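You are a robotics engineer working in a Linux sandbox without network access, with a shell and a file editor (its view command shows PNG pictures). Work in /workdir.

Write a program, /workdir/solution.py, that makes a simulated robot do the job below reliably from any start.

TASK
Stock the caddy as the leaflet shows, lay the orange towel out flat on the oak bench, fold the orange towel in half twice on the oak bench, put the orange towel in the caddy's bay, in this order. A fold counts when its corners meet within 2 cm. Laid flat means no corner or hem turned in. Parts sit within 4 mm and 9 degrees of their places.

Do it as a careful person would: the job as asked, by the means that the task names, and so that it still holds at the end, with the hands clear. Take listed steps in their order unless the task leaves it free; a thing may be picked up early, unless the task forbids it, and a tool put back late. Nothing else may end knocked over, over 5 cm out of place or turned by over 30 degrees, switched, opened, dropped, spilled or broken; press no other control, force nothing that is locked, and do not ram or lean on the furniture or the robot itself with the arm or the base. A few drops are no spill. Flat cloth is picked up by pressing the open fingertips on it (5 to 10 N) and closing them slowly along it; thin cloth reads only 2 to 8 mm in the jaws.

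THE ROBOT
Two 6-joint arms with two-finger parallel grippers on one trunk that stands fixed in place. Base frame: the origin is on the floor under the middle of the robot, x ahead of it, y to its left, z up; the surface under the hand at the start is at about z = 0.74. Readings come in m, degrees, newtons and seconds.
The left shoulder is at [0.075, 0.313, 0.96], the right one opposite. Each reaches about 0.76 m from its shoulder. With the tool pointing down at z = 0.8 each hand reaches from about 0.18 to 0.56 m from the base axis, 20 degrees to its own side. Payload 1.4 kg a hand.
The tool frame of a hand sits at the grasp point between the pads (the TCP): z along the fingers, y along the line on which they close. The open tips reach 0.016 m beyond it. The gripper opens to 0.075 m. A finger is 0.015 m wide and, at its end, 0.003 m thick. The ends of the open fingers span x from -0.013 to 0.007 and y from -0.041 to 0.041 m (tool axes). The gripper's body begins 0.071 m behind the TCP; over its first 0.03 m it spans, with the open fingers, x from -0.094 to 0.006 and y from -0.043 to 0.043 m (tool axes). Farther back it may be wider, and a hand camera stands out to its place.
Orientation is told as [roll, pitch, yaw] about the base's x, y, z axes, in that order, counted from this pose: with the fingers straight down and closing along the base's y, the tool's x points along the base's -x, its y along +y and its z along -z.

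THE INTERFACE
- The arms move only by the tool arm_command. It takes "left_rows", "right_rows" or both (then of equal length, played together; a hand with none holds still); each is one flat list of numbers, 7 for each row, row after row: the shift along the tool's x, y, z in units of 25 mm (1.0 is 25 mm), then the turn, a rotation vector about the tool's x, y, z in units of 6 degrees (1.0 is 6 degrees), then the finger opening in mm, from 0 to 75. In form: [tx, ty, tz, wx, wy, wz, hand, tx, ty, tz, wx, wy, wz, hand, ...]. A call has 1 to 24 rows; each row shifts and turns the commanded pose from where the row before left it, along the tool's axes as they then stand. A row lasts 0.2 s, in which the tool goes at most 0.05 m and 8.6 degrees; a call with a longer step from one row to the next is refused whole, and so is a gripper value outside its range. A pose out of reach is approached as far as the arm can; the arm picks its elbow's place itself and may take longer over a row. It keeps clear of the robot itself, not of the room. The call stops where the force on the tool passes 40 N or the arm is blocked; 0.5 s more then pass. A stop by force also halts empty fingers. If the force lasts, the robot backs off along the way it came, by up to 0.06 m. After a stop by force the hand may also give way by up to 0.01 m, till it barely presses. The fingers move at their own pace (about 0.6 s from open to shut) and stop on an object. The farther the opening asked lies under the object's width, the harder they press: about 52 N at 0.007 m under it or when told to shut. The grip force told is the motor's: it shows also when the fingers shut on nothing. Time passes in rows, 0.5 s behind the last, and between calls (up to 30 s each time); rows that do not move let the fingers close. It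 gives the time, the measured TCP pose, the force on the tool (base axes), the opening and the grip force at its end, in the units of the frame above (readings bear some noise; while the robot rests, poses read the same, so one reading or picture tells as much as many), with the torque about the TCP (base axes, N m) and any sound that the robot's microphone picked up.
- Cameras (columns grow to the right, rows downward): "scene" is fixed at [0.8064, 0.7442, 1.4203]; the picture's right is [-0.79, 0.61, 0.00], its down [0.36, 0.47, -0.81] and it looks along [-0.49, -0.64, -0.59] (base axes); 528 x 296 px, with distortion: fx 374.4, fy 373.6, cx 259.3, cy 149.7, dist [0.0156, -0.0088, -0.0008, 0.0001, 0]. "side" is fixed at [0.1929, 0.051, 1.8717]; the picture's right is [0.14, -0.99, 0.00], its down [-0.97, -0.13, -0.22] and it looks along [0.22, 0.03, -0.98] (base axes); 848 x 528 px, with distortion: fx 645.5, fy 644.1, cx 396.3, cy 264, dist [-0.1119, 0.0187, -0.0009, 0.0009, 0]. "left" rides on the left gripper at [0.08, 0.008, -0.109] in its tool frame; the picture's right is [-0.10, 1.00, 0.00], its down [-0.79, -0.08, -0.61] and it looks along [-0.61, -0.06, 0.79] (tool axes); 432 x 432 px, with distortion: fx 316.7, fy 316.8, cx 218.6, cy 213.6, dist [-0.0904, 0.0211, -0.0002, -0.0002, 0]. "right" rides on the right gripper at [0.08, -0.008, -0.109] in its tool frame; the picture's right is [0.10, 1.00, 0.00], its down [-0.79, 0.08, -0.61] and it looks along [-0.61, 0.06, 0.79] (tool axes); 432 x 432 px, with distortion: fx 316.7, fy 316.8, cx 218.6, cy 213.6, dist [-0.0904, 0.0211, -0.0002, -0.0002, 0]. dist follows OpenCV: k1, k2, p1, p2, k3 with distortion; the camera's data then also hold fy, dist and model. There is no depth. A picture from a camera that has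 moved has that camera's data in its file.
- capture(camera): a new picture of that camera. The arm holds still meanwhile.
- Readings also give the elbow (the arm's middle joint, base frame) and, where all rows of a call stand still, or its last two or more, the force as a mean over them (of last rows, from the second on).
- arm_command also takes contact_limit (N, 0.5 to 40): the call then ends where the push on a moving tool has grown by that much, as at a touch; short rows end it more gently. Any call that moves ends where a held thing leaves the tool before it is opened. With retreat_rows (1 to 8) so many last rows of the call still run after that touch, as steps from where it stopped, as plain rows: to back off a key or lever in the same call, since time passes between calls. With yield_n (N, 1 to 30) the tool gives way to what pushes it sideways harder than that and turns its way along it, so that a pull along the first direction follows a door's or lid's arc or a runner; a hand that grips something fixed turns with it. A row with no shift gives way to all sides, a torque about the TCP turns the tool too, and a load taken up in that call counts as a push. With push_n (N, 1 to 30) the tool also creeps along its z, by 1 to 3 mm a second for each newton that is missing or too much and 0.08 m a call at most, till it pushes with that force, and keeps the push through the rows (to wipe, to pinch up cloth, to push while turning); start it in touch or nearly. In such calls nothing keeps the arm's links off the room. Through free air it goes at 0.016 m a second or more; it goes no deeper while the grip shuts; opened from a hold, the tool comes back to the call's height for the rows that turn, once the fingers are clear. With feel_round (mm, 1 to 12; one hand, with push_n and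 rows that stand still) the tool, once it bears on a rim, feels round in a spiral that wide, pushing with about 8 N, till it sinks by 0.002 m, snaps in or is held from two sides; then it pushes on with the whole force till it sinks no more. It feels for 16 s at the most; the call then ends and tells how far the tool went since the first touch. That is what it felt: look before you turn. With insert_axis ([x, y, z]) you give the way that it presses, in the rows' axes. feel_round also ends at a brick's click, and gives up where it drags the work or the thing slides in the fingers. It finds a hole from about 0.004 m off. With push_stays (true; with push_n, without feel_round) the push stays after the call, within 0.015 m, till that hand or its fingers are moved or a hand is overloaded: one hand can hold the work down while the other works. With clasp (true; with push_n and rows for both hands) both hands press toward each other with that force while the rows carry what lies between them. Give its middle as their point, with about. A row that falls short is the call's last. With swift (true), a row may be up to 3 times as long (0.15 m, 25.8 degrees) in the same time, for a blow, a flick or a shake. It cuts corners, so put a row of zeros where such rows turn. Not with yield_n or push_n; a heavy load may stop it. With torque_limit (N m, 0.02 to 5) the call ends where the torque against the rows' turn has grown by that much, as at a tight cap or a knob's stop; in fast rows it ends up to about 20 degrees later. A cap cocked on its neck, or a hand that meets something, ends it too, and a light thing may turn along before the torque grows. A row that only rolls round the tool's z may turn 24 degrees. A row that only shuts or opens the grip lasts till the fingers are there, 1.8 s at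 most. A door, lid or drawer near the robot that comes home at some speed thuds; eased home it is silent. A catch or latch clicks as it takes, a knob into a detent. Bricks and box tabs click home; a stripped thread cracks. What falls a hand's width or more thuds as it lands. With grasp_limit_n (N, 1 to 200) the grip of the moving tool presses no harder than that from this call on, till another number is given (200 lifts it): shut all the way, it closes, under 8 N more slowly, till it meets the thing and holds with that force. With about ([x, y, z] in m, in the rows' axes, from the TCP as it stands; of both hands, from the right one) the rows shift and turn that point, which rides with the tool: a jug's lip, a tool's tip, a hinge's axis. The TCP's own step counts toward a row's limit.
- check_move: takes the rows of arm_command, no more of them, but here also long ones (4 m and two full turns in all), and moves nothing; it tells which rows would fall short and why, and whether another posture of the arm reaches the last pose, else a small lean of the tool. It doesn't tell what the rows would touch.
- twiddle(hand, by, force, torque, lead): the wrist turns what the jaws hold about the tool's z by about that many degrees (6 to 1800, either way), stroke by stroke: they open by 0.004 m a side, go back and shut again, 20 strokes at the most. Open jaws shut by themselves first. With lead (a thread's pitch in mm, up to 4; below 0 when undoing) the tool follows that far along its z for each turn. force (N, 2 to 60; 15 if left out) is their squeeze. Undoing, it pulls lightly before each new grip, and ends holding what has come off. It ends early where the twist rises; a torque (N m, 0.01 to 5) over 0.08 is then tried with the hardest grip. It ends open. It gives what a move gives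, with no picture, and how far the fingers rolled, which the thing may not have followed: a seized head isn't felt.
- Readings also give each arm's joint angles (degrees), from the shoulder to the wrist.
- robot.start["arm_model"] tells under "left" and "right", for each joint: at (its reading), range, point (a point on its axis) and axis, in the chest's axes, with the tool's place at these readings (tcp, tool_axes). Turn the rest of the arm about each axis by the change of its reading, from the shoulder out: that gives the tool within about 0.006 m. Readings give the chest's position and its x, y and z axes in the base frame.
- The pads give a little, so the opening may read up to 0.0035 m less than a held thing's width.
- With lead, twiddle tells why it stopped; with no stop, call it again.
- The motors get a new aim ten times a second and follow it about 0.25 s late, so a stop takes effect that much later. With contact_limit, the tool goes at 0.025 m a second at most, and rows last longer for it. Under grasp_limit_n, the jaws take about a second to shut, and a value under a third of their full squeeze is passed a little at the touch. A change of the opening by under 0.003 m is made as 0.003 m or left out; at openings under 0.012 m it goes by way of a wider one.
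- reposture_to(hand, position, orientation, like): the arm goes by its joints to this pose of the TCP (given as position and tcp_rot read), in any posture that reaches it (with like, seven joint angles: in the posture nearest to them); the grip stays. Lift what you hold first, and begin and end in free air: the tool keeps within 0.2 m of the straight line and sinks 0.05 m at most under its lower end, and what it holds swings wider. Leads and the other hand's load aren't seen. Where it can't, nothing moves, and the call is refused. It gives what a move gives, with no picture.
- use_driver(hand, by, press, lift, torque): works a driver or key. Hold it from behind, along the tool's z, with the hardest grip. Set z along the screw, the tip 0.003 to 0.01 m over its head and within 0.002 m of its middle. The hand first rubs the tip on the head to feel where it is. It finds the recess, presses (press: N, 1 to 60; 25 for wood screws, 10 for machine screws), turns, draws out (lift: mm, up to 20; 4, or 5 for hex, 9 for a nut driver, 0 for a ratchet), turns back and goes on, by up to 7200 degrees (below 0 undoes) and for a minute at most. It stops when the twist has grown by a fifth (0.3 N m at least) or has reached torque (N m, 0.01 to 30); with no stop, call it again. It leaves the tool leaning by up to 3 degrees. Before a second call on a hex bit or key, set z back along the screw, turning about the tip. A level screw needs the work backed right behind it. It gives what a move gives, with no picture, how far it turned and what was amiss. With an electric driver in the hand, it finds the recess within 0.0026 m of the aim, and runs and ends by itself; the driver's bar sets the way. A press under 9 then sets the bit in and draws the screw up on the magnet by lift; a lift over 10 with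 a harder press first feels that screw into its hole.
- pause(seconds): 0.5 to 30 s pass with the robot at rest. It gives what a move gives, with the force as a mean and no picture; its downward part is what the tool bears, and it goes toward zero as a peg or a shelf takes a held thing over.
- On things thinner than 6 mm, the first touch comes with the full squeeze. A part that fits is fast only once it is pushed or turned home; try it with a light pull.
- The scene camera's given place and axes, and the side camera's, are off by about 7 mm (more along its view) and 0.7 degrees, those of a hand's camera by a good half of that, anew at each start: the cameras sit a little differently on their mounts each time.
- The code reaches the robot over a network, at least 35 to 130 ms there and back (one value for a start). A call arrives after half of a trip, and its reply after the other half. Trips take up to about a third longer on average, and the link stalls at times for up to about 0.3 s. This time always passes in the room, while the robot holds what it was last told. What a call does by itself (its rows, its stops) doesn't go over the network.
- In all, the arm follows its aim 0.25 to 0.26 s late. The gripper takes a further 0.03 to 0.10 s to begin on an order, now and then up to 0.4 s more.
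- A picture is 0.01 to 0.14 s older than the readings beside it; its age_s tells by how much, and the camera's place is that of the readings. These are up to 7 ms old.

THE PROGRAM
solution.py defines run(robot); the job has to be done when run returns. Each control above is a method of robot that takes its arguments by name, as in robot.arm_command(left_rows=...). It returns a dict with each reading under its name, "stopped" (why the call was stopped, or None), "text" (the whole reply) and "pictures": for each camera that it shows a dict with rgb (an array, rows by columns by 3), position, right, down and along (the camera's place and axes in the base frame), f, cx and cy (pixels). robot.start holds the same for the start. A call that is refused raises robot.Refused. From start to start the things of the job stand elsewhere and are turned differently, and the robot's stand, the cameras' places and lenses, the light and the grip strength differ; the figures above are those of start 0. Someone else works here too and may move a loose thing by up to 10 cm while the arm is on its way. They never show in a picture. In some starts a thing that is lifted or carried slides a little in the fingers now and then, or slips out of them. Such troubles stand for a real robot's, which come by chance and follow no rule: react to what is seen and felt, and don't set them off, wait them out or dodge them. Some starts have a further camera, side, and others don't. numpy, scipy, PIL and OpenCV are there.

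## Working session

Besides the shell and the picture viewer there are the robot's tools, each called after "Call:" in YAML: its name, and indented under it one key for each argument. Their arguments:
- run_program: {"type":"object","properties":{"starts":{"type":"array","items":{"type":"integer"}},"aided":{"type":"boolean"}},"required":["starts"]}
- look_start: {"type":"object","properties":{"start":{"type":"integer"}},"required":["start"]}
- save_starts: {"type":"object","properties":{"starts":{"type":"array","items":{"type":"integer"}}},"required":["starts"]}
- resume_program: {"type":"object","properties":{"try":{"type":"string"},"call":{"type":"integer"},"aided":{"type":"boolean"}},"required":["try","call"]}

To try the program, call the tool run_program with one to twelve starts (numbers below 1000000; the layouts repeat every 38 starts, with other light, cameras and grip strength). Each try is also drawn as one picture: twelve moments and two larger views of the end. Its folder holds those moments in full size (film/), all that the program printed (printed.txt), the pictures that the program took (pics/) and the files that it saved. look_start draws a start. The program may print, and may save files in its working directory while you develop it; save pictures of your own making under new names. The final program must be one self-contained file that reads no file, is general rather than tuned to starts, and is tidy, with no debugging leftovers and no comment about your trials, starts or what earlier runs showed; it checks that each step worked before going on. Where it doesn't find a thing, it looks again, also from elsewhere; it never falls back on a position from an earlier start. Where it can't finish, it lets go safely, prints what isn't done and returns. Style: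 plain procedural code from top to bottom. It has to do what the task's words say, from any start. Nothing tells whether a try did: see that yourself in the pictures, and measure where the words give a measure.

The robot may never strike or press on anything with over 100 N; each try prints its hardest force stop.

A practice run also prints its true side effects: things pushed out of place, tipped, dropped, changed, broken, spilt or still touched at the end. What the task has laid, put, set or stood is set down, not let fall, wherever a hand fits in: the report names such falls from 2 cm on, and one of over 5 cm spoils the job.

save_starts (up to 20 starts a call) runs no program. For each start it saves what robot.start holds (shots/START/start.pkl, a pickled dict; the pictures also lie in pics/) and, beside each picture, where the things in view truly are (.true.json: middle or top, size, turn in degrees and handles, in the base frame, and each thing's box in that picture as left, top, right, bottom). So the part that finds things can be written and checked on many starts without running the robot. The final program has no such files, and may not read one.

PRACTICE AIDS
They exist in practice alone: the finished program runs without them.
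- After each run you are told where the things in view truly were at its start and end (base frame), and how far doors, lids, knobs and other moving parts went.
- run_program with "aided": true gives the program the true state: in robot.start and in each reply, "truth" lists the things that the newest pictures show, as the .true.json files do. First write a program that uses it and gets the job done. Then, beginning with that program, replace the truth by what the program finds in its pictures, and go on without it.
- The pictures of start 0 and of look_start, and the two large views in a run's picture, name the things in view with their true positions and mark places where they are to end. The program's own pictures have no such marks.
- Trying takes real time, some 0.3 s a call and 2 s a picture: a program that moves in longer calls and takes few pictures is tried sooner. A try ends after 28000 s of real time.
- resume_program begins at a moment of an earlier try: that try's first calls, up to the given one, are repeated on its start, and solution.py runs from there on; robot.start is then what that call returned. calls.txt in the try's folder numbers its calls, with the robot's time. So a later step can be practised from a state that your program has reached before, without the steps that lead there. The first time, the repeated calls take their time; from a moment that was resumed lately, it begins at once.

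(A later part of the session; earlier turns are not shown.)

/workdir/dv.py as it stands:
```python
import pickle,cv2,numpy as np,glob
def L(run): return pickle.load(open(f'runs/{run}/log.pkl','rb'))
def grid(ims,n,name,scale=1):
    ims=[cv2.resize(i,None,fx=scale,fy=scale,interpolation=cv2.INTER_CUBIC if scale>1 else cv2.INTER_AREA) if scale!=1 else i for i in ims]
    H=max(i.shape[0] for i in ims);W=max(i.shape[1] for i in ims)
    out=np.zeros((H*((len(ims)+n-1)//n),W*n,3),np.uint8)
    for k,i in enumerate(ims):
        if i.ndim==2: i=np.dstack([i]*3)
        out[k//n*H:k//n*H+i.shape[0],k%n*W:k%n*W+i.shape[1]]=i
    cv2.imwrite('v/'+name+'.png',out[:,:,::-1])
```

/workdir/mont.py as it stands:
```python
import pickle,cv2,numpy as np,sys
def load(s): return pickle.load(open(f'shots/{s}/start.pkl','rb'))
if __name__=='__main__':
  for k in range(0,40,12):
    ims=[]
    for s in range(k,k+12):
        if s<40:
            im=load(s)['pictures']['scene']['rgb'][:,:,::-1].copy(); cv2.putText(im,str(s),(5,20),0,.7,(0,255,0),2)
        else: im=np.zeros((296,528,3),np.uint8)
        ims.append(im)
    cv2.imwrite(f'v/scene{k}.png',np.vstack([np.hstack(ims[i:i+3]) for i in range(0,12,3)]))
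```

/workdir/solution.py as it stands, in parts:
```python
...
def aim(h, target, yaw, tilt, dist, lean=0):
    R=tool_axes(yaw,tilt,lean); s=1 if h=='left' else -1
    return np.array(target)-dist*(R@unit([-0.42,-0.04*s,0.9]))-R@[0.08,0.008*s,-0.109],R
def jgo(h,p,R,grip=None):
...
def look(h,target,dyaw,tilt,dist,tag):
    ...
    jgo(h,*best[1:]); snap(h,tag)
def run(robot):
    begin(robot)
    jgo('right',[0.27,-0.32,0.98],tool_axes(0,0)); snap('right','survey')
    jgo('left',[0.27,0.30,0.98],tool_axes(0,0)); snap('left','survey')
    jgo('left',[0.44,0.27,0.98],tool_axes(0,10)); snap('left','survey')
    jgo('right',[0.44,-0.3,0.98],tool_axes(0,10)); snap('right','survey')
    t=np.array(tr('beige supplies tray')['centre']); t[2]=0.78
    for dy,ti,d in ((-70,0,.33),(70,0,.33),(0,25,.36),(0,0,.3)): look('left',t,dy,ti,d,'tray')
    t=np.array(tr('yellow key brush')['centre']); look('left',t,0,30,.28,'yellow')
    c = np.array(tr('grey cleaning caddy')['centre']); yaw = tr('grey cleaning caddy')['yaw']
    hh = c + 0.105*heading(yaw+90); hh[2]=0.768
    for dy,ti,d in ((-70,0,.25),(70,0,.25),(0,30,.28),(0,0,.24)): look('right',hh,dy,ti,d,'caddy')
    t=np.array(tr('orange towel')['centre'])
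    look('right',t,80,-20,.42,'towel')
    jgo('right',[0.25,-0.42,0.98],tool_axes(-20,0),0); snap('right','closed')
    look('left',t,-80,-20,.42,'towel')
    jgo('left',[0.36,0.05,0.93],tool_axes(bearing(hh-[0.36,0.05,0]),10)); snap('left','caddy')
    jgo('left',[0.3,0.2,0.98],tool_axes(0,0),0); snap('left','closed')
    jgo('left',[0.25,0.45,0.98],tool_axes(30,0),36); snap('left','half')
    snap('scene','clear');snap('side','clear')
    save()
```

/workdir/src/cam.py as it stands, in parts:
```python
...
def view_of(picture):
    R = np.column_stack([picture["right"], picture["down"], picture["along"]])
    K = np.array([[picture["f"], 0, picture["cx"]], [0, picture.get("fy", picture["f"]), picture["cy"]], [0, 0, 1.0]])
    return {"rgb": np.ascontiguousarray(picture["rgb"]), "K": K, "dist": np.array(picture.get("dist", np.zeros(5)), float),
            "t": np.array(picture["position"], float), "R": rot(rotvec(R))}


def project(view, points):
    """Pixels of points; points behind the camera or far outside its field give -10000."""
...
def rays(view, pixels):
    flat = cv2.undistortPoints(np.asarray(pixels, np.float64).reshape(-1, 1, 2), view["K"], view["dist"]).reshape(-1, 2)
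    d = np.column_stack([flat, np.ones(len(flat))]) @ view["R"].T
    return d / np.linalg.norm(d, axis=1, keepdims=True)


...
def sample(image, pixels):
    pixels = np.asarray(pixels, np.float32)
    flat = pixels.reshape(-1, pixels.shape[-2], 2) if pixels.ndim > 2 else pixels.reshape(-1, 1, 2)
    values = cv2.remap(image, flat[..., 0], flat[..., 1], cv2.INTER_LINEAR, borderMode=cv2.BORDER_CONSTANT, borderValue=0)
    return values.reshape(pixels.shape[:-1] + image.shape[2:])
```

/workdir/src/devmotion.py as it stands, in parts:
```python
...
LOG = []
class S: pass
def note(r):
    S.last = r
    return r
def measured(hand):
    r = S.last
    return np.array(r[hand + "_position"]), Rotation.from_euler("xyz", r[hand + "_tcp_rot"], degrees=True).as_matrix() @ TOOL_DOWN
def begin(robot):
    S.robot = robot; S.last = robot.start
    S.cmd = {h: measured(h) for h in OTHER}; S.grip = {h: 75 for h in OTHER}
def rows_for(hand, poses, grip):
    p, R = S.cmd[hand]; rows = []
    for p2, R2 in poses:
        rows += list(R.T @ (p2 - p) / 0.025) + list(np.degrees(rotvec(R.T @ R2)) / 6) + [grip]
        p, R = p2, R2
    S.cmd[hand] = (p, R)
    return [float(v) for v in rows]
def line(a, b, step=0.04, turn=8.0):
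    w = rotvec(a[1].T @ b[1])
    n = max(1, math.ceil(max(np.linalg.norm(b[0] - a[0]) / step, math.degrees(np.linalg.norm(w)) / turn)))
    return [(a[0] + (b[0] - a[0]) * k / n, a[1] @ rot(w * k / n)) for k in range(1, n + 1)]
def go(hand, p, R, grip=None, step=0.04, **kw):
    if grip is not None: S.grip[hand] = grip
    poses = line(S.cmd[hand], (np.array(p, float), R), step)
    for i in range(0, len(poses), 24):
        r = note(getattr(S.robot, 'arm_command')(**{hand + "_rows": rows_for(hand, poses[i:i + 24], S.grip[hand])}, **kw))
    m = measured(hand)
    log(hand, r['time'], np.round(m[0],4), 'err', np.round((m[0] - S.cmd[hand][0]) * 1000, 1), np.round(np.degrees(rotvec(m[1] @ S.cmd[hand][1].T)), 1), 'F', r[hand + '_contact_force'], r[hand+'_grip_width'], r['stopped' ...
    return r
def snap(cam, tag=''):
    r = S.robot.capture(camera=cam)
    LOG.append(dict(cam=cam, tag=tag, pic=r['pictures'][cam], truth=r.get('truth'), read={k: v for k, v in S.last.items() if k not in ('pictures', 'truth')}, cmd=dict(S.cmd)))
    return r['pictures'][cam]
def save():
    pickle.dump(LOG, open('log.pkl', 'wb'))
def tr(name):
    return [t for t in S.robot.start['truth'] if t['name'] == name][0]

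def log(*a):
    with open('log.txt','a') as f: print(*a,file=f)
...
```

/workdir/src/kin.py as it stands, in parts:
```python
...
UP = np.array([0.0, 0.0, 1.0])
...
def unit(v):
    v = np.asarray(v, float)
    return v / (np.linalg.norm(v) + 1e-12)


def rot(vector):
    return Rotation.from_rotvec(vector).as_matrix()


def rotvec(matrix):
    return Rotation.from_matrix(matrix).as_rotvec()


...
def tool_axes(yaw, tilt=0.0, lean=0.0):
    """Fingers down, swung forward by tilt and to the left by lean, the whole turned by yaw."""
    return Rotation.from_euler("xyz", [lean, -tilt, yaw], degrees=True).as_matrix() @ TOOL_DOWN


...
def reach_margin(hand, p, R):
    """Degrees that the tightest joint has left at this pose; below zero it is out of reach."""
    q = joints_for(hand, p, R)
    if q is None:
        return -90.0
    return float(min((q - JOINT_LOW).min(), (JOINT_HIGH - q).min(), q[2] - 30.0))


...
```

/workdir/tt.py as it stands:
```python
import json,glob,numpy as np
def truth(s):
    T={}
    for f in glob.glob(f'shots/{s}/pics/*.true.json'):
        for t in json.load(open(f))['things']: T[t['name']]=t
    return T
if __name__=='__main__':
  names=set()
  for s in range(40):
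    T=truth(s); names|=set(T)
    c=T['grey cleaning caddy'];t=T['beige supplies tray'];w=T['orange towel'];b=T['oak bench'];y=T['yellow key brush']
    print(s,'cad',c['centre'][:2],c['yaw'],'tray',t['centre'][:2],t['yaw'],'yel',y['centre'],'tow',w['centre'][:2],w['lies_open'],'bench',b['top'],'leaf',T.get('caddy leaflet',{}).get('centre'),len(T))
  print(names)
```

View /workdir/v/a.png

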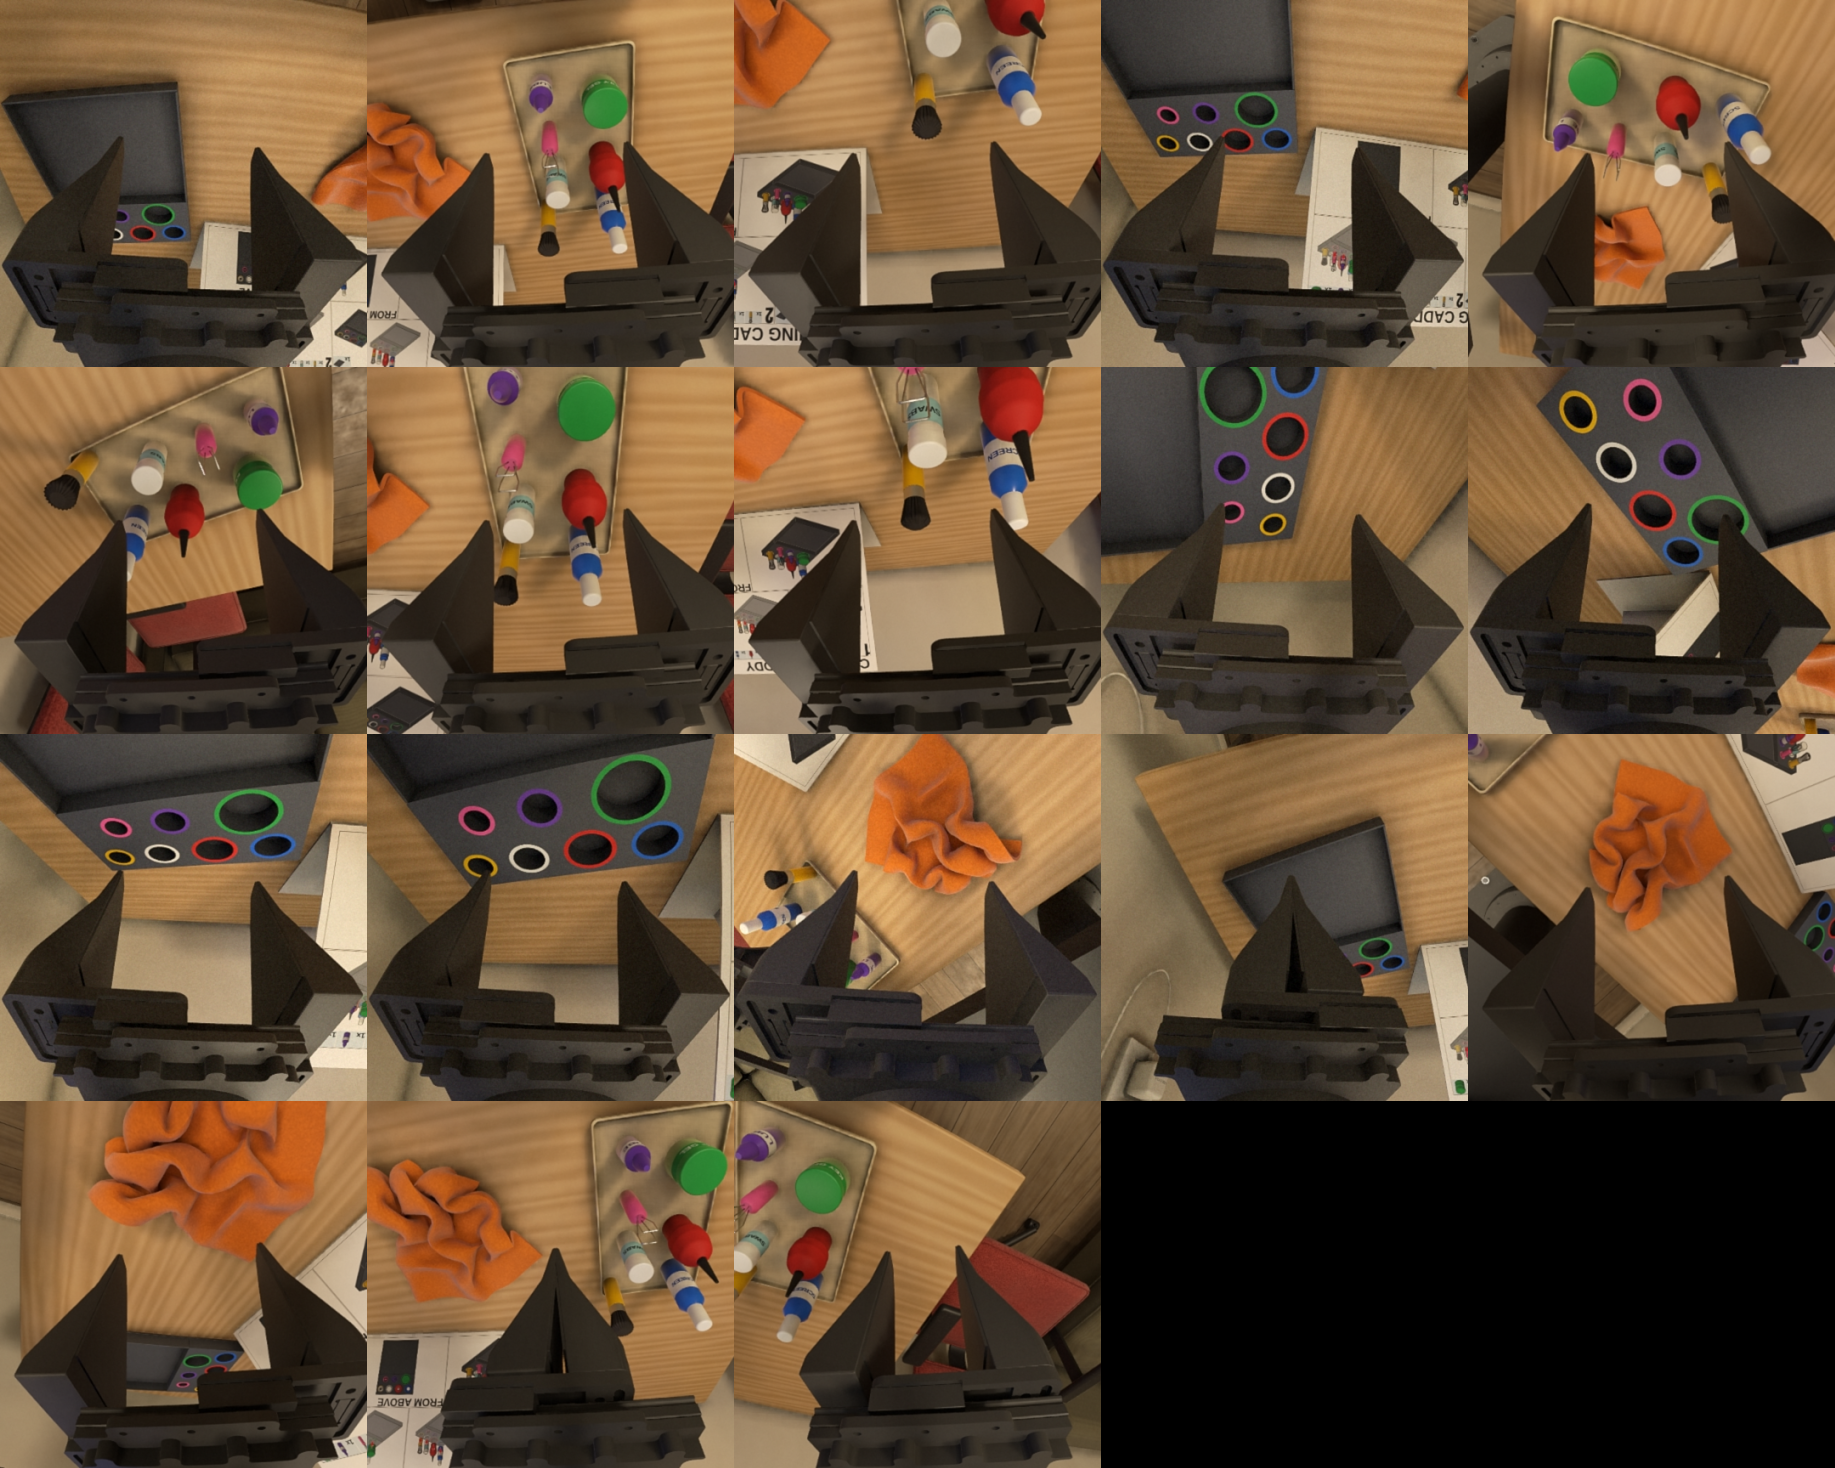

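View /workdir/start0/pics/000_side.png

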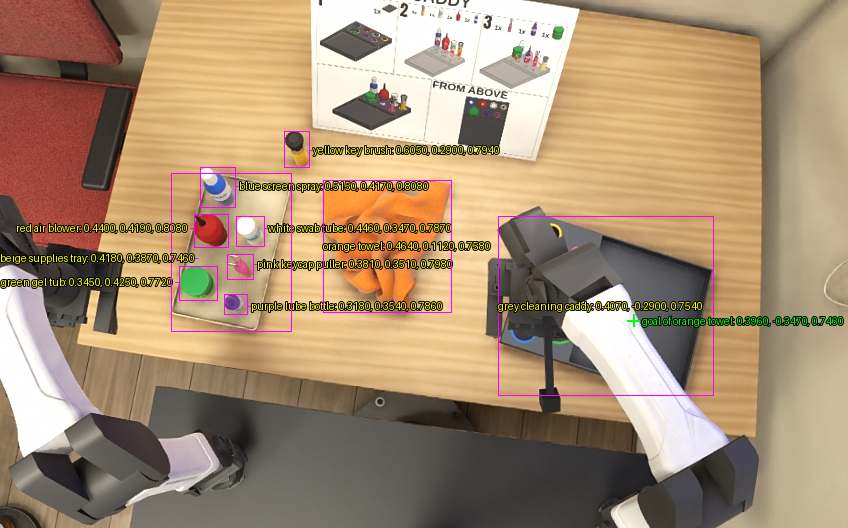

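```bash
cd /workdir && python -c "
from tt import *
print(truth(0)['orange towel'])
for s in range(0,38,2):
  T=truth(s);w=T['orange towel'];c=np.array(w['own_corners']); 
  print(s,np.round(c-[0,0,.74],3).tolist(),np.round([np.linalg.norm(c[i]-c[(i+1)%4]) for i in range(4)],2), round(T['oak bench']['top'][0]-.39,2) if len(T['oak bench']['top'])==3 else '')
"; cat > /tmp/g.py <<E
exec(open('src/kin.py').read());exec(open('src/cam.py').read())
from dv import *
ims=[]
for s in (1,2,3,4,6,8,9,12,18,27,35,37):
    e=[e for e in L(f'007_start{s}') if e['tag']=='towel' and e['cam']=='left'][0]
    v=view_of(e['pic']); T=[t for t in e['truth'] if t['name']=='orange towel'][0]
    c=T['centre']; g=(np.arange(400)-200)*0.001
    P=np.stack(np.broadcast_arrays(c[0]-g[:,None],c[1]-g[None,:],0.75),-1)
    ims.append(sample(v['rgb'],project(v,P)))
grid(ims,4,'a',0.9)
E
python /tmp/g.py
```

```text
{'name': 'orange towel', 'centre': [0.464, 0.112, 0.758], 'corners': [[0.55, 0.24, 0.744], [0.382, 0.156, 0.771], [0.353, 0.051, 0.75], [0.591, 0.013, 0.75]], 'top_z': 0.795, 'own_corners': [[0.428, 0.151, 0.743], [0.353, 0.051, 0.75], [0.599, 0.05, 0.743], [0.55, 0.24, 0.744]], 'lies_open': 0.38, 'box': [-10, 186, 65, 290]}
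0 [[0.428, 0.151, 0.003], [0.353, 0.051, 0.01], [0.599, 0.05, 0.003], [0.55, 0.24, 0.004]] [0.13 0.25 0.2  0.15] 0.22
2 [[0.355, 0.076, 0.003], [0.303, -0.049, 0.008], [0.511, -0.017, 0.003], [0.448, 0.17, 0.004]] [0.14 0.21 0.2  0.13] 0.22
4 [[0.467, 0.139, 0.003], [0.412, 0.014, 0.007], [0.612, 0.052, 0.003], [0.584, 0.235, 0.005]] [0.14 0.2  0.19 0.15] 0.32
6 [[0.378, 0.151, 0.003], [0.303, 0.051, 0.01], [0.549, 0.05, 0.003], [0.5, 0.24, 0.004]] [0.13 0.25 0.2  0.15] 0.17
8 [[0.293, 0.04, 0.003], [0.279, -0.092, 0.013], [0.469, -0.011, 0.003], [0.359, 0.17, 0.004]] [0.13 0.21 0.21 0.15] 0.17
10 [[0.528, 0.101, 0.003], [0.453, 0.001, 0.01], [0.699, 0.0, 0.003], [0.65, 0.19, 0.004]] [0.13 0.25 0.2  0.15] 0.32
12 [[0.409, 0.166, 0.003], [0.388, 0.025, 0.007], [0.578, 0.088, 0.003], [0.524, 0.277, 0.02]] [0.14 0.2  0.2  0.16] 0.27
14 [[0.374, 0.134, 0.003], [0.31, 0.012, 0.008], [0.522, 0.036, 0.003], [0.462, 0.229, 0.003]] [0.14 0.21 0.2  0.13] 0.22
16 [[0.376, 0.066, 0.003], [0.29, -0.033, 0.011], [0.491, -0.07, 0.003], [0.505, 0.116, 0.004]] [0.13 0.2  0.19 0.14] 0.22
18 [[0.436, 0.134, 0.003], [0.39, 0.0, 0.003], [0.594, 0.056, 0.003], [0.55, 0.248, 0.005]] [0.14 0.21 0.2  0.16] 0.27
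20 [[0.482, 0.086, 0.003], [0.418, -0.035, 0.008], [0.629, -0.015, 0.003], [0.583, 0.18, 0.004]] [0.14 0.21 0.2  0.14] 0.32
22 [[0.478, 0.151, 0.003], [0.403, 0.051, 0.01], [0.649, 0.05, 0.003], [0.6, 0.24, 0.004]] [0.13 0.25 0.2  0.15] 0.27
24 [[0.371, 0.122, 0.003], [0.312, -0.006, 0.008], [0.523, 0.021, 0.003], [0.463, 0.215, 0.003]] [0.14 0.21 0.2  0.13] 0.22
26 [[0.386, 0.075, 0.003], [0.335, -0.058, 0.004], [0.526, -0.009, 0.003], [0.484, 0.165, 0.005]] [0.14 0.2  0.18 0.13] 0.22
28 [[0.378, 0.101, 0.003], [0.303, 0.001, 0.01], [0.549, 0.0, 0.003], [0.5, 0.19, 0.004]] [0.13 0.25 0.2  0.15] 0.17
30 [[0.337, 0.072, 0.003], [0.285, -0.056, 0.007], [0.481, -0.003, 0.003], [0.416, 0.16, 0.021]] [0.14 0.2  0.18 0.12] 0.17
32 [[0.436, 0.159, 0.003], [0.376, 0.031, 0.008], [0.588, 0.052, 0.003], [0.53, 0.25, 0.004]] [0.14 0.21 0.21 0.13] 0.27
34 [[0.423, 0.136, 0.003], [0.347, 0.03, 0.007], [0.555, 0.015, 0.003], [0.545, 0.218, 0.004]] [0.13 0.21 0.2  0.15] 0.27
36 [[0.365, 0.064, 0.003], [0.302, -0.059, 0.008], [0.509, -0.044, 0.003], [0.455, 0.153, 0.003]] [0.14 0.21 0.2  0.13] 0.22
```

View /workdir/v/a.png

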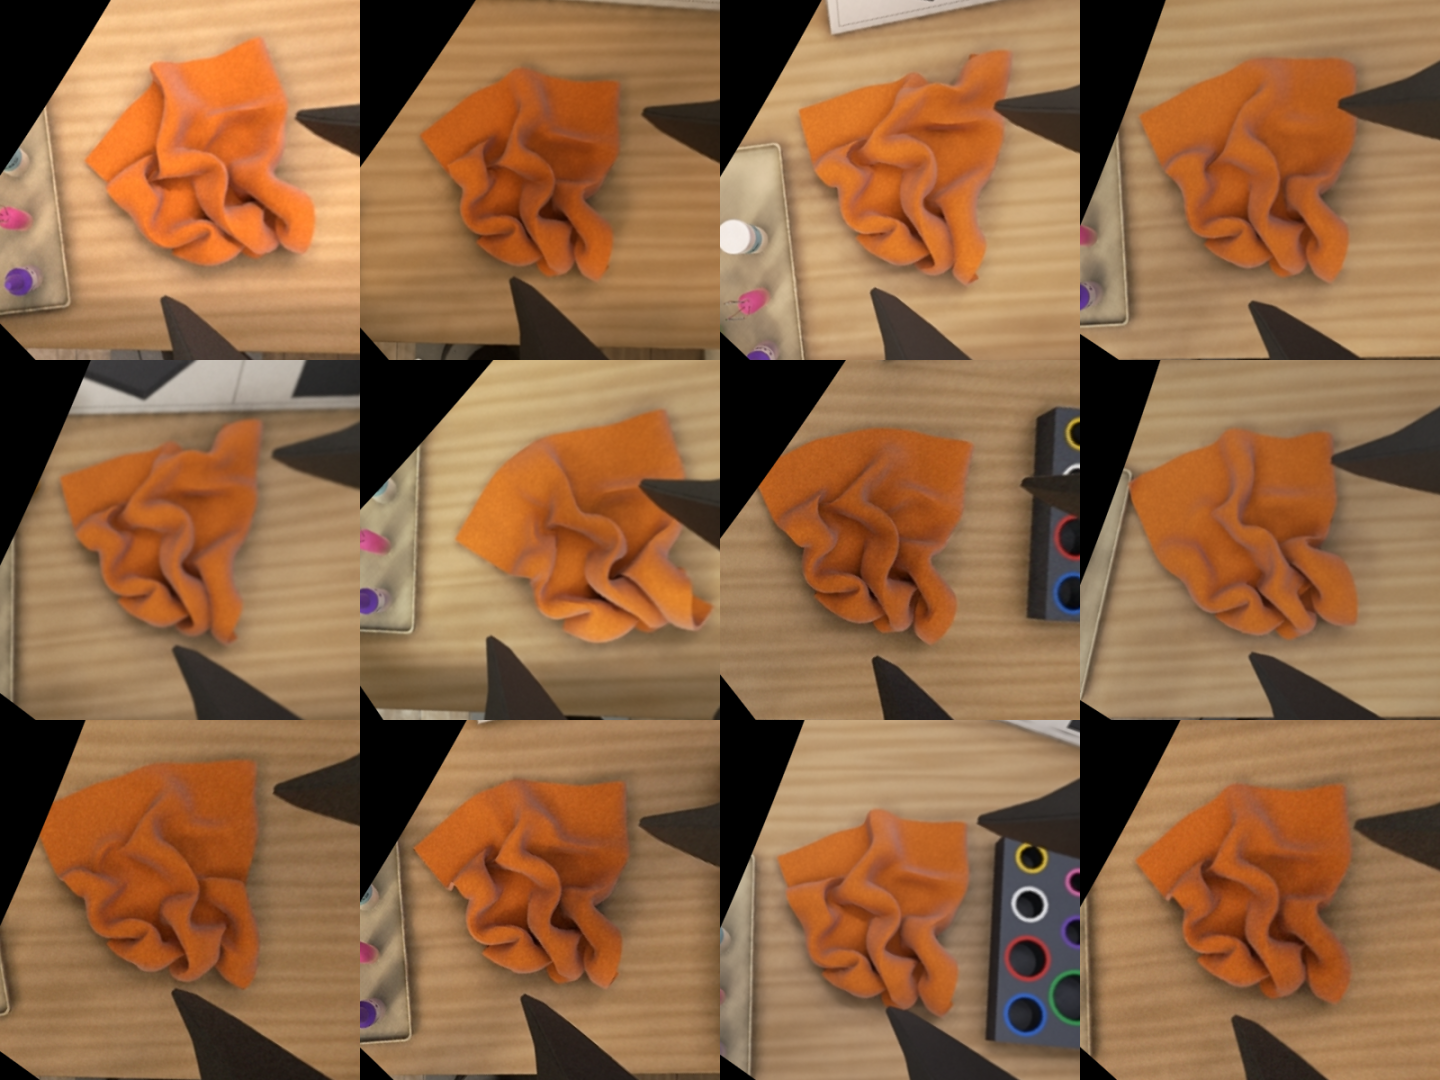

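```bash
cd /workdir && cp exp.py exp_collect.py && python - <<'E'
s=open('exp.py').read()
open('src/devmore.py','w').write(s[:s.index('def run(robot)')]+'''
def both(PL,PR,**kw):
    """lists of (p,R,grip) keyframes for each hand (None = hold), subdivided together"""
    K={h:P for h,P in (('left',PL),('right',PR)) if P}
    step=kw.pop('step',0.03)
    rows={h:[] for h in K}
    for i in range(len(list(K.values())[0])):
        n=max(len(line(S.cmd[h],(np.array(K[h][i][0],float),K[h][i][1]),step)) for h in K)
        for h in K:
            a=S.cmd[h]; p,R,g=K[h][i]; w=rotvec(a[1].T@R)
            rows[h]+=rows_for(h,[(a[0]+(np.array(p)-a[0])*k/n,a[1]@rot(w*k/n)) for k in range(1,n+1)],g); S.grip[h]=g
    N=len(list(rows.values())[0])
    for i in range(0,N,24*7):
        r=note(S.robot.arm_command(**{h+'_rows':rows[h][i:i+24*7] for h in K},**kw))
    for h in K:
        m=measured(h)
        log(h,r['time'],np.round(m[0],3),'err',np.round((m[0]-S.cmd[h][0])*1000,1),'F',r[h+'_contact_force'],r[h+'_grip_width'],r['stopped'],[l for l in r['text'].split('\\n') if 'short' in l or 'sound' in l])
    return r
def tw(tag='',cams=('scene','side')):
    for c in cams:
        if c in S.robot.start['pictures'] or c=='scene': snap(c,tag)
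    t=[t for t in LOG[-1]['truth'] if t['name']=='orange towel']
    if not t: log('no towel'); return None
    c=np.array(t[0]['own_corners'])
    log('TOWEL',tag,c.tolist(),np.round([np.linalg.norm(c[i]-c[(i+1)%4]) for i in range(4)],3),{k:v for k,v in t[0].items() if k not in('name','own_corners','corners','box','centre')})
    return c
def best_tilt(h,p,yaw,lo=0):
    for t in range(lo,50,5):
        if reach_margin(h,np.array(p),tool_axes(yaw,t))>8 and reach_margin(h,np.array(p)+[0,0,.06],tool_axes(yaw,t))>3: return t
    return 45
''')
E
cat > exp.py <<'E'
def run(robot):
    begin(robot)
    c=np.array(tr('orange towel')['own_corners'])
    e=unit((c[3]-c[2])*[1,1,0]); n=np.array([-e[1],e[0],0]) # n points to robot
    G={'left':c[3]-e*0.018+n*0.015,'right':c[2]+e*0.018+n*0.015}
    yaw={'left':-10,'right':20}
    R={h:tool_axes(yaw[h],best_tilt(h,G[h],yaw[h],10)) for h in G}
    at=lambda h,z:np.r_[G[h][:2],z]
    jgo('left',at('left',0.92)-[.1,0,0],R['left'],30); jgo('right',at('right',0.92)-[.1,0,0],R['right'],30)
    both(*[[(at(h,0.80),R[h],30)] for h in G])
    both(*[[(at(h,0.742),R[h],30)] for h in G],step=0.012)
    both(*[[(at(h,0.742),R[h],g) for g in (27,24,21,18,15,12,9,6,3,0,0)] for h in G])
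    tw('pinched')
    both(*[[(at(h,0.80),R[h],0)] for h in G],step=0.02)
    y0=0.08; W=0.1; x0=tr('oak bench')['top'][0]-.39+0.03
    sg={'left':1,'right':-1}
    P=lambda h,x,z,t,w=W:(np.array([x,y0+sg[h]*w,z]),tool_axes(yaw[h],t),0)
    both(*[[P(h,x0+.2,0.95,30),P(h,x0+.04,1.08,35)] for h in G])
    tw('hang')
    both(*[[P(h,x0+.05,1.03,35),P(h,x0+.12,0.95,30),P(h,x0+.22,0.85,30),P(h,x0+.30,0.79,30)] for h in G],step=0.02)
    tw('laid')
    both(*[[P(h,x0+.32,0.755,30)] for h in G],step=0.01)
    both(*[[P(h,x0+.32,0.755,30)[:2]+(g,) for g in (10,20,30)]+[P(h,x0+.32,0.83,30)[:2]+(30,)] for h in G],step=0.02)
    both(*[[(np.array([0.3,sg[h]*0.36,0.98]),tool_axes(0,0),30)] for h in G])
    tw('free')
    save()
E
cat > mk.sh <<'E'
cat src/kin.py src/cam.py src/devmotion.py src/devmore.py exp.py > solution.py
E
sh mk.sh; python -c "
from mont import *
print([s for s in range(40) if 'side' in load(s)['pictures']])"
```

```text
[0, 1, 2, 3, 4, 5, 6, 7, 8, 9, 10, 11, 12, 13, 14, 15, 16, 17, 18, 19, 20, 21, 22, 23, 24, 25, 26, 27, 28, 29, 30, 31, 32, 33, 34, 35, 36, 37, 38, 39]
```

Call:
run_program:
  starts: [0,2]
  aided: true

```text
start 0: the program ran to its end; ended at 32 s after 19 calls; force stops 0; side effects: none; picture: runs/008_start0/film.png
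truly, at the start (base frame, m): grey cleaning caddy middle [0.407, -0.29, 0.754], turned -10.0 degrees; blue screen spray middle [0.515, 0.417, 0.808], turned -93.0 degrees; red air blower middle [0.44, 0.419, 0.808], turned -93.0 degrees; white swab tube middle [0.446, 0.347, 0.787], turned -93.0 degrees; yellow key brush middle [0.605, 0.29, 0.794], turned 172.0 degrees; green gel tub middle [0.345, 0.425, 0.772], turned -93.0 degrees; purple lube bottle middle [0.318, 0.354, 0.786], turned -93.0 degrees; pink keycap puller middle [0.381, 0.351, 0.798], turned -93.0 degrees; orange towel middle [0.464, 0.112, 0.758], its own corners [[0.428, 0.151, 0.743], [0.353, 0.051, 0.75], [0.599, 0.05, 0.743], [0.55, 0.24, 0.744]], 38% lying open; oak bench top [0.607, 0.03, 0.74], turned -90.0 degrees; caddy's bay top [0.396, -0.347, 0.746], turned -10.0 degrees; beige supplies tray middle [0.418, 0.387, 0.746], turned -93.0 degrees
truly, at the end (base frame, m): grey cleaning caddy middle [0.407, -0.29, 0.754], turned -10.0 degrees; blue screen spray middle [0.515, 0.417, 0.808], turned -93.0 degrees; red air blower middle [0.44, 0.419, 0.808], turned -93.0 degrees; white swab tube middle [0.446, 0.347, 0.787], turned -93.0 degrees; yellow key brush middle [0.605, 0.29, 0.794], turned 172.0 degrees; green gel tub middle [0.345, 0.425, 0.772], turned -93.0 degrees; purple lube bottle middle [0.318, 0.354, 0.786], turned -93.0 degrees; pink keycap puller middle [0.381, 0.351, 0.798], turned -93.0 degrees; orange towel middle [0.406, 0.174, 0.754], its own corners [[0.283, 0.18, 0.772], [0.333, 0.133, 0.743], [0.44, 0.106, 0.743], [0.589, 0.195, 0.75]], 38% lying open; oak bench top [0.607, 0.03, 0.74], turned -90.0 degrees; caddy's bay top [0.396, -0.347, 0.746], turned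 -10.0 degrees; beige supplies tray middle [0.418, 0.387, 0.746], turned -93.0 degrees; light tiles lead middle [0.442, -0.637, 1.012]; light tiles plug middle [0.5, -0.623, 1.0], turned -180.0 degrees

start 2: the program ran to its end; ended at 40 s after 19 calls; force stops 0; side effects: none; picture: runs/008_start2/film.png
truly, at the start (base frame, m): grey cleaning caddy middle [0.507, -0.415, 0.754], turned -79.0 degrees; blue screen spray middle [0.488, 0.375, 0.808], turned -86.0 degrees; red air blower middle [0.413, 0.368, 0.808], turned -86.0 degrees; white swab tube middle [0.428, 0.297, 0.787], turned -86.0 degrees; yellow key brush middle [0.512, 0.277, 0.798], turned 142.0 degrees; green gel tub middle [0.318, 0.361, 0.772], turned -86.0 degrees; purple lube bottle middle [0.301, 0.287, 0.786], turned -86.0 degrees; pink keycap puller middle [0.363, 0.292, 0.798], turned -86.0 degrees; orange towel middle [0.391, 0.036, 0.758], its own corners [[0.355, 0.076, 0.743], [0.303, -0.049, 0.748], [0.511, -0.017, 0.743], [0.448, 0.17, 0.744]], 39% lying open; oak bench top [0.607, -0.02, 0.74], turned -90.0 degrees; caddy's bay top [0.45, -0.426, 0.746], turned -79.0 degrees; beige supplies tray middle [0.396, 0.332, 0.746], turned -86.0 degrees
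truly, at the end (base frame, m): grey cleaning caddy middle [0.507, -0.415, 0.754], turned -79.0 degrees; blue screen spray middle [0.488, 0.375, 0.808], turned -86.0 degrees; red air blower middle [0.413, 0.368, 0.808], turned -86.0 degrees; white swab tube middle [0.428, 0.297, 0.787], turned -86.0 degrees; yellow key brush middle [0.512, 0.277, 0.798], turned 142.0 degrees; green gel tub middle [0.318, 0.361, 0.772], turned -86.0 degrees; purple lube bottle middle [0.301, 0.287, 0.786], turned -86.0 degrees; pink keycap puller middle [0.363, 0.292, 0.798], turned -86.0 degrees; orange towel middle [0.426, 0.16, 0.755], its own corners [[0.32, 0.278, 0.747], [0.405, 0.034, 0.743], [0.373, 0.226, 0.76], [0.602, 0.18, 0.743]], 45% lying open; oak bench top [0.607, -0.02, 0.74], turned -90.0 degrees; caddy's bay top [0.45, -0.426, 0.746], turned -79.0 degrees; beige supplies tray middle [0.396, 0.332, 0.746], turned -86.0 degrees; light tiles lead middle [0.442, -0.687, 1.012]; light tiles plug middle [0.5, -0.673, 1.0], turned -180.0 degrees
```

```bash
cd /workdir && cat runs/008_start0/log.txt | cut -c1-220; head -12 runs/008_start2/log.txt | cut -c1-200; python -c "
from dv import *
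grid([e['pic']['rgb'][:,100:428] for s in (0,2) for e in L(f'008_start{s}') if e['cam']=='scene'],4,'a',1.2)"
```

```text
left [-0.9  0.2  0.1] []
right [-0.5 -2.4  5.3] []
left 7.0 [0.541 0.216 0.803] err [ 1.3 -2.5  3.2] F [2.2, 0.3, 0.4] 0.0304 None []
right 7.0 [0.58  0.066 0.808] err [0.  1.9 7.6] F [-5.3, -3.9, 1.2] 0.0294 None []
left 9.2 [0.546 0.217 0.758] err [ 5.7 -2.2 16.5] F [-2.5, 0.0, 4.8] 0.0299 None []
right 9.2 [0.582 0.067 0.753] err [ 1.5  3.3 10.7] F [-1.1, -1.0, 1.6] 0.0294 None []
left 12.6 [0.549 0.214 0.761] err [ 8.8 -5.3 19.4] F [0.8, -0.4, 0.3] 0.006 stopped in row 8 (left hand): the held thing left the tool; the commanded pose is now the measured one []
right 12.6 [0.582 0.068 0.752] err [ 1.8  4.4 10. ] F [-1.5, -0.9, 1.6] 0.007 stopped in row 8 (left hand): the held thing left the tool; the commanded pose is now the measured one []
TOWEL pinched [[0.428, 0.151, 0.743], [0.353, 0.051, 0.75], [0.598, 0.05, 0.743], [0.545, 0.226, 0.743]] [0.125 0.245 0.184 0.139] {'top_z': 0.795, 'lies_open': 0.39}
left 14.2 [0.544 0.215 0.807] err [ 3.9 -3.7  6.8] F [-0.9, 0.1, -1.1] 0.0031 None []
right 14.2 [0.58  0.066 0.796] err [-0.4  2.5 -4.3] F [-0.5, 0.0, -1.3] 0.0 None []
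left 17.9 [0.286 0.184 1.086] err [-0.5  3.5  5.7] F [-1.0, 1.1, -4.2] 0.0031 None []
right 17.9 [ 0.286 -0.016  1.081] err [-1.5  3.8  1.2] F [0.5, -0.1, -1.2] 0.0 None []
TOWEL hang [[0.261, 0.2, 0.789], [0.298, 0.126, 0.749], [0.265, 0.135, 0.815], [0.289, 0.187, 1.058]] [0.092 0.074 0.25  0.271] {'top_z': 1.08, 'lies_open': 0.14}
left 23.2 [0.547 0.179 0.808] err [ 0.4 -1.3 18.5] F [-3.7, -0.2, 0.5] 0.0031 None []
right 23.2 [ 0.549 -0.016  0.802] err [ 2.3  4.3 12.1] F [-4.7, -2.5, 1.4] 0.0 None []
TOWEL laid [[0.263, 0.186, 0.762], [0.325, 0.131, 0.743], [0.421, 0.107, 0.743], [0.548, 0.183, 0.78]] [0.085 0.099 0.153 0.286] {'top_z': 0.801, 'lies_open': 0.36}
left 25.1 [0.57  0.176 0.774] err [ 3.2 -3.5 19.1] F [-4.1, -0.1, 0.6] 0.0031 None []
right 25.1 [ 0.565 -0.017  0.767] err [-1.6  2.6 12.3] F [-6.0, -3.6, 1.5] 0.0 None []
left 27.8 [0.571 0.176 0.839] err [ 4.3 -4.2  8.7] F [1.2, -1.0, -2.3] 0.0302 None []
right 27.8 [ 0.566 -0.017  0.83 ] err [-1.3  2.6  0. ] F [0.0, -0.7, -1.5] 0.0299 None []
left 31.6 [0.305 0.358 0.985] err [ 5.1 -1.6  5.1] F [2.9, 0.0, -0.2] 0.0302 None []
right 31.6 [ 0.3   -0.356  0.978] err [ 0.3  3.9 -1.5] F [0.6, 0.6, -1.3] 0.0299 None []
TOWEL free [[0.283, 0.18, 0.772], [0.333, 0.133, 0.743], [0.44, 0.106, 0.743], [0.589, 0.195, 0.75]] [0.074 0.11  0.174 0.307] {'top_z': 0.778, 'lies_open': 0.38}
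left [-0.2 -3.  -1.3] []
right [-4.5 -1.5  2.3] []
left 5.3 [0.435 0.149 0.803] err [-4.4  0.9  2.6] F [-4.1, 1.6, 0.1] 0.0302 None []
right 5.3 [ 0.487 -0.006  0.806] err [-3.6 -1.1  6.1] F [-5.8, -2.8, -0.8] 0.0298 None []
left 7.0 [0.442 0.146 0.758] err [ 2.6 -2.5 16.4] F [-2.1, 0.9, 7.6] 0.0302 None []
right 7.0 [ 0.494 -0.002  0.756] err [ 2.6  3.  13.7] F [-1.0, 0.1, 5.0] 0.0298 None []
left 17.1 [0.446 0.142 0.758] err [ 6.9 -6.2 16.4] F [-2.0, -0.5, 8.1] 0.0036 None []
right 17.1 [0.498 0.001 0.756] err [ 6.5  5.7 13.8] F [-1.6, -0.3, 3.3] 0.0 None []
TOWEL pinched [[0.355, 0.076, 0.743], [0.302, -0.049, 0.747], [0.518, -0.01, 0.743], [0.451, 0.15, 0.742]] [0.136 0.22  0.173 0.121] {'top_z': 0.8, 'lies_open': 0.39}
left 18.6 [0.437 0.147 0.795] err [-2.5 -1.5 -5.4] F [-0.5, 1.1, -1.8] 0.0036 None []
right 18.6 [ 0.488 -0.005  0.79 ] err [-2.7 -0.4 -9.6] F [-4.4, -3.3, -0.9] 0.0 None []
left 21.9 [0.285 0.18  1.076] err [-1.7  0.2 -4. ] F [0.8, 0.5, -1.9] 0.0036 None []
```

View /workdir/v/a.png

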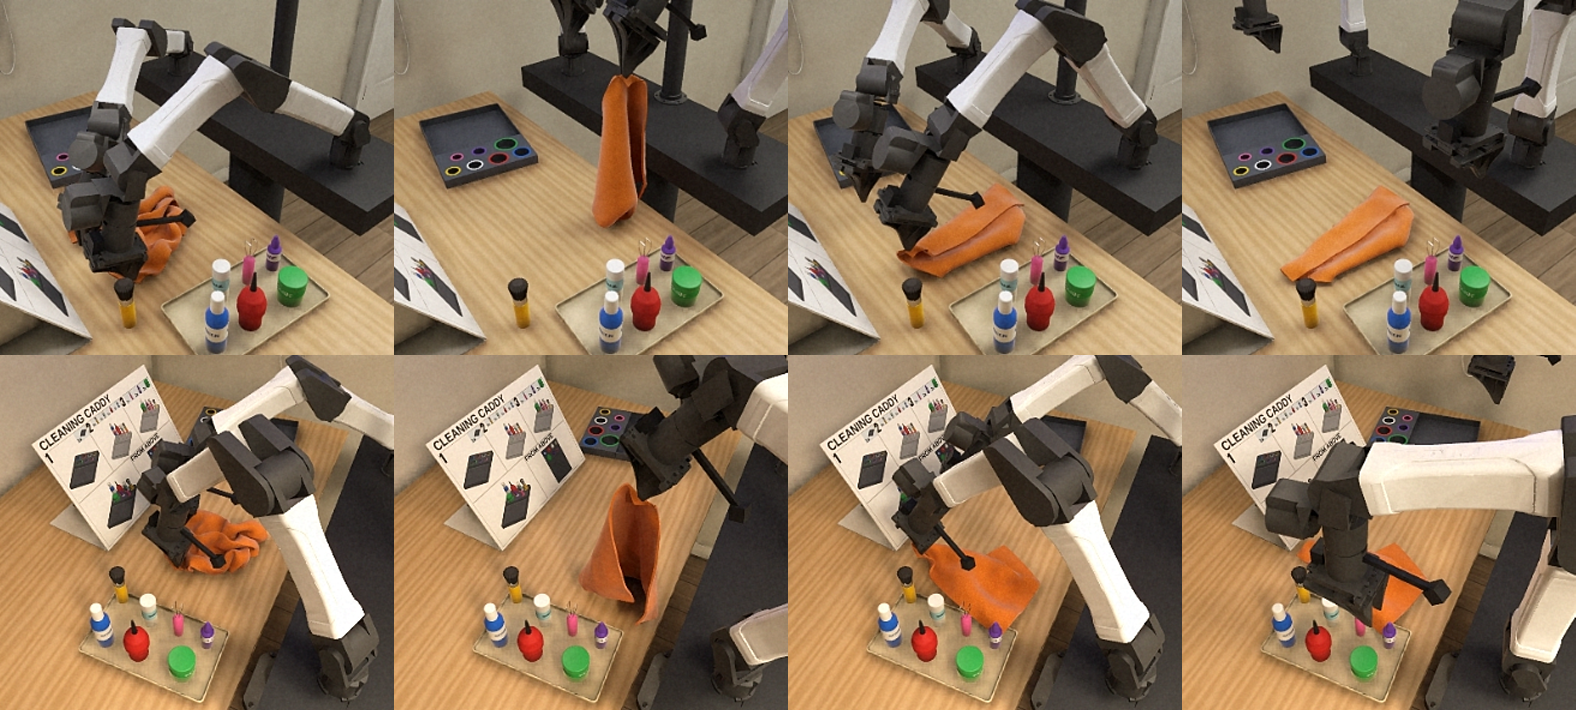

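```bash
cd /workdir
cat > /tmp/g.py <<'E'
exec(open('src/kin.py').read());exec(open('src/cam.py').read())
from dv import *
NM=dict(blue='blue screen spray',red='red air blower',white='white swab tube',yellow='yellow key brush',green='green gel tub',purple='purple lube bottle',pink='pink keycap puller')
C={n:[] for n in NM}
for s in (1,2,3,4,6,8,9,12,18,27,35,37):
  for e in L(f'007_start{s}'):
    if e['cam'] not in('left','right'): continue
    v=view_of(e['pic'])
    for n in NM:
        T=[t for t in e['truth'] if t['name']==NM[n]]
        if not T or 'box' not in T[0]: continue
        b=T[0]['box']; d=np.array(T[0]['centre'])-v['t']; el=np.degrees(np.arcsin(-unit(d)[2]))
        if min(b)>3 and b[2]<428 and (b[3]<165 or (b[0]>140 and b[2]<295 and b[3]<290)): C[n].append((el+np.linalg.norm(d)*120,s,v,b,el))
ims=[]
for k in range(3):
  for n in NM:
    c=sorted(C[n],key=lambda x:x[0])[k]; v=c[2]; b=c[3]
    d=rays(v,[(b[0]+b[2])/2,(b[1]+b[3])/2])[0]; r=unit(np.cross(d,UP)); u=np.cross(r,d)
    dist=(c[0]-c[4])/120
    P=v['t']+d*dist+r*((np.arange(220)-110)*0.0004)[None,:,None]+u*((190-np.arange(380))*0.0004)[:,None,None]
    im=sample(v['rgb'],project(v,P)).copy(); cv2.putText(im,'%d el%d'%(c[1],c[4]),(5,20),0,.6,(255,255,255),1); ims.append(im)
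grid(ims,7,'a')
E
python /tmp/g.py
```

```text
Traceback (most recent call last):
  File "/tmp/g.py", line 17, in <module>
    c=sorted(C[n],key=lambda x:x[0])[k]; v=c[2]; b=c[3]
      ~~~~~~~~~~~~~~~~~~~~~~~~~~~~~~^^^
IndexError: list index out of range
```

View /workdir/v/a.png

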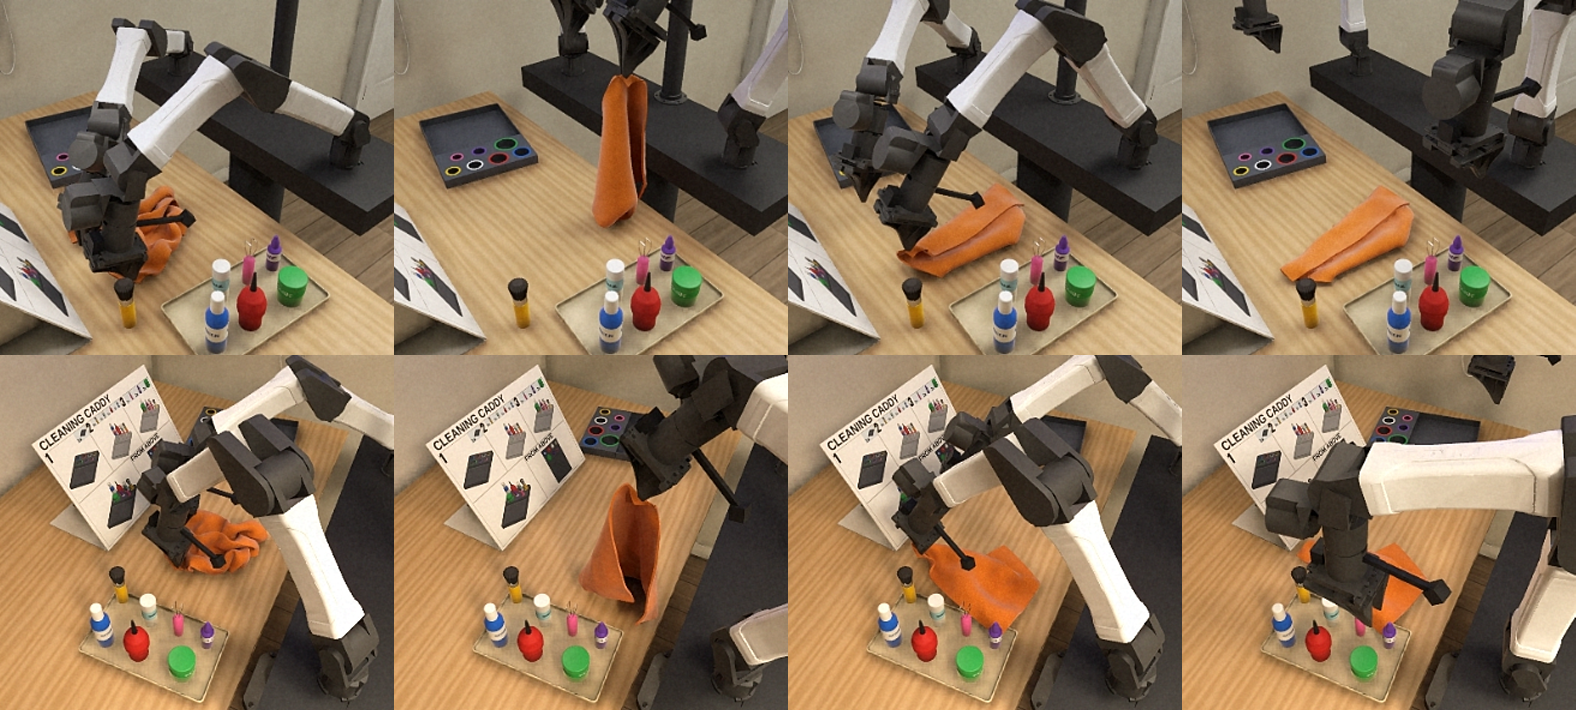

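```bash
cd /workdir && cat > exp.py <<'E'
def run(robot):
    begin(robot)
    jgo('right',[0.27,-0.36,0.98],tool_axes(0,0))
    jgo('left',[0.27,0.30,0.98],tool_axes(0,0)); snap('left','survey')
    t=np.array(tr('beige supplies tray')['centre']); t[2]=0.78
    for dy,ti,d in ((-70,0,.33),(70,0,.33),(0,25,.36),(0,0,.3)): look('left',t,dy,ti,d,'tray')
    jgo('left',[0.27,0.30,0.98],tool_axes(0,0))
    NM=['blue screen spray','red air blower','white swab tube','yellow key brush','green gel tub','purple lube bottle','pink keycap puller']
    for n in NM:
      for yaw in (-50,50):
        c=np.array(tr(n)['centre'])
        for tilt,d in ((45,.24),(40,.24),(35,.24),(30,.24),(40,.28),(30,.28),(20,.26)):
            p,R=aim('left',c,yaw,tilt,d); cam=p+R@[.09,0,-.12]
            pts=[p,cam,p+R@[-.09,0,-.04],p+R@[0,.06,-.06],p+R@[0,-.06,-.06]]
            clear=min(np.linalg.norm((q-np.array(tr(m)['centre']))[:2]) for q in pts for m in NM)
            if reach_margin('left',p,R)>0 and reach_margin('left',p+[0,0,.08],R)>0 and (clear>0.06 or p[2]>0.91) and cam[0]>0.19:
                jgo('left',p+[0,0,.08],R); go('left',p,R); snap('left','side '+n); go('left',p+[0,0,.08],R); break
    save()
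E
sh mk.sh
```

```text
(no output)
```

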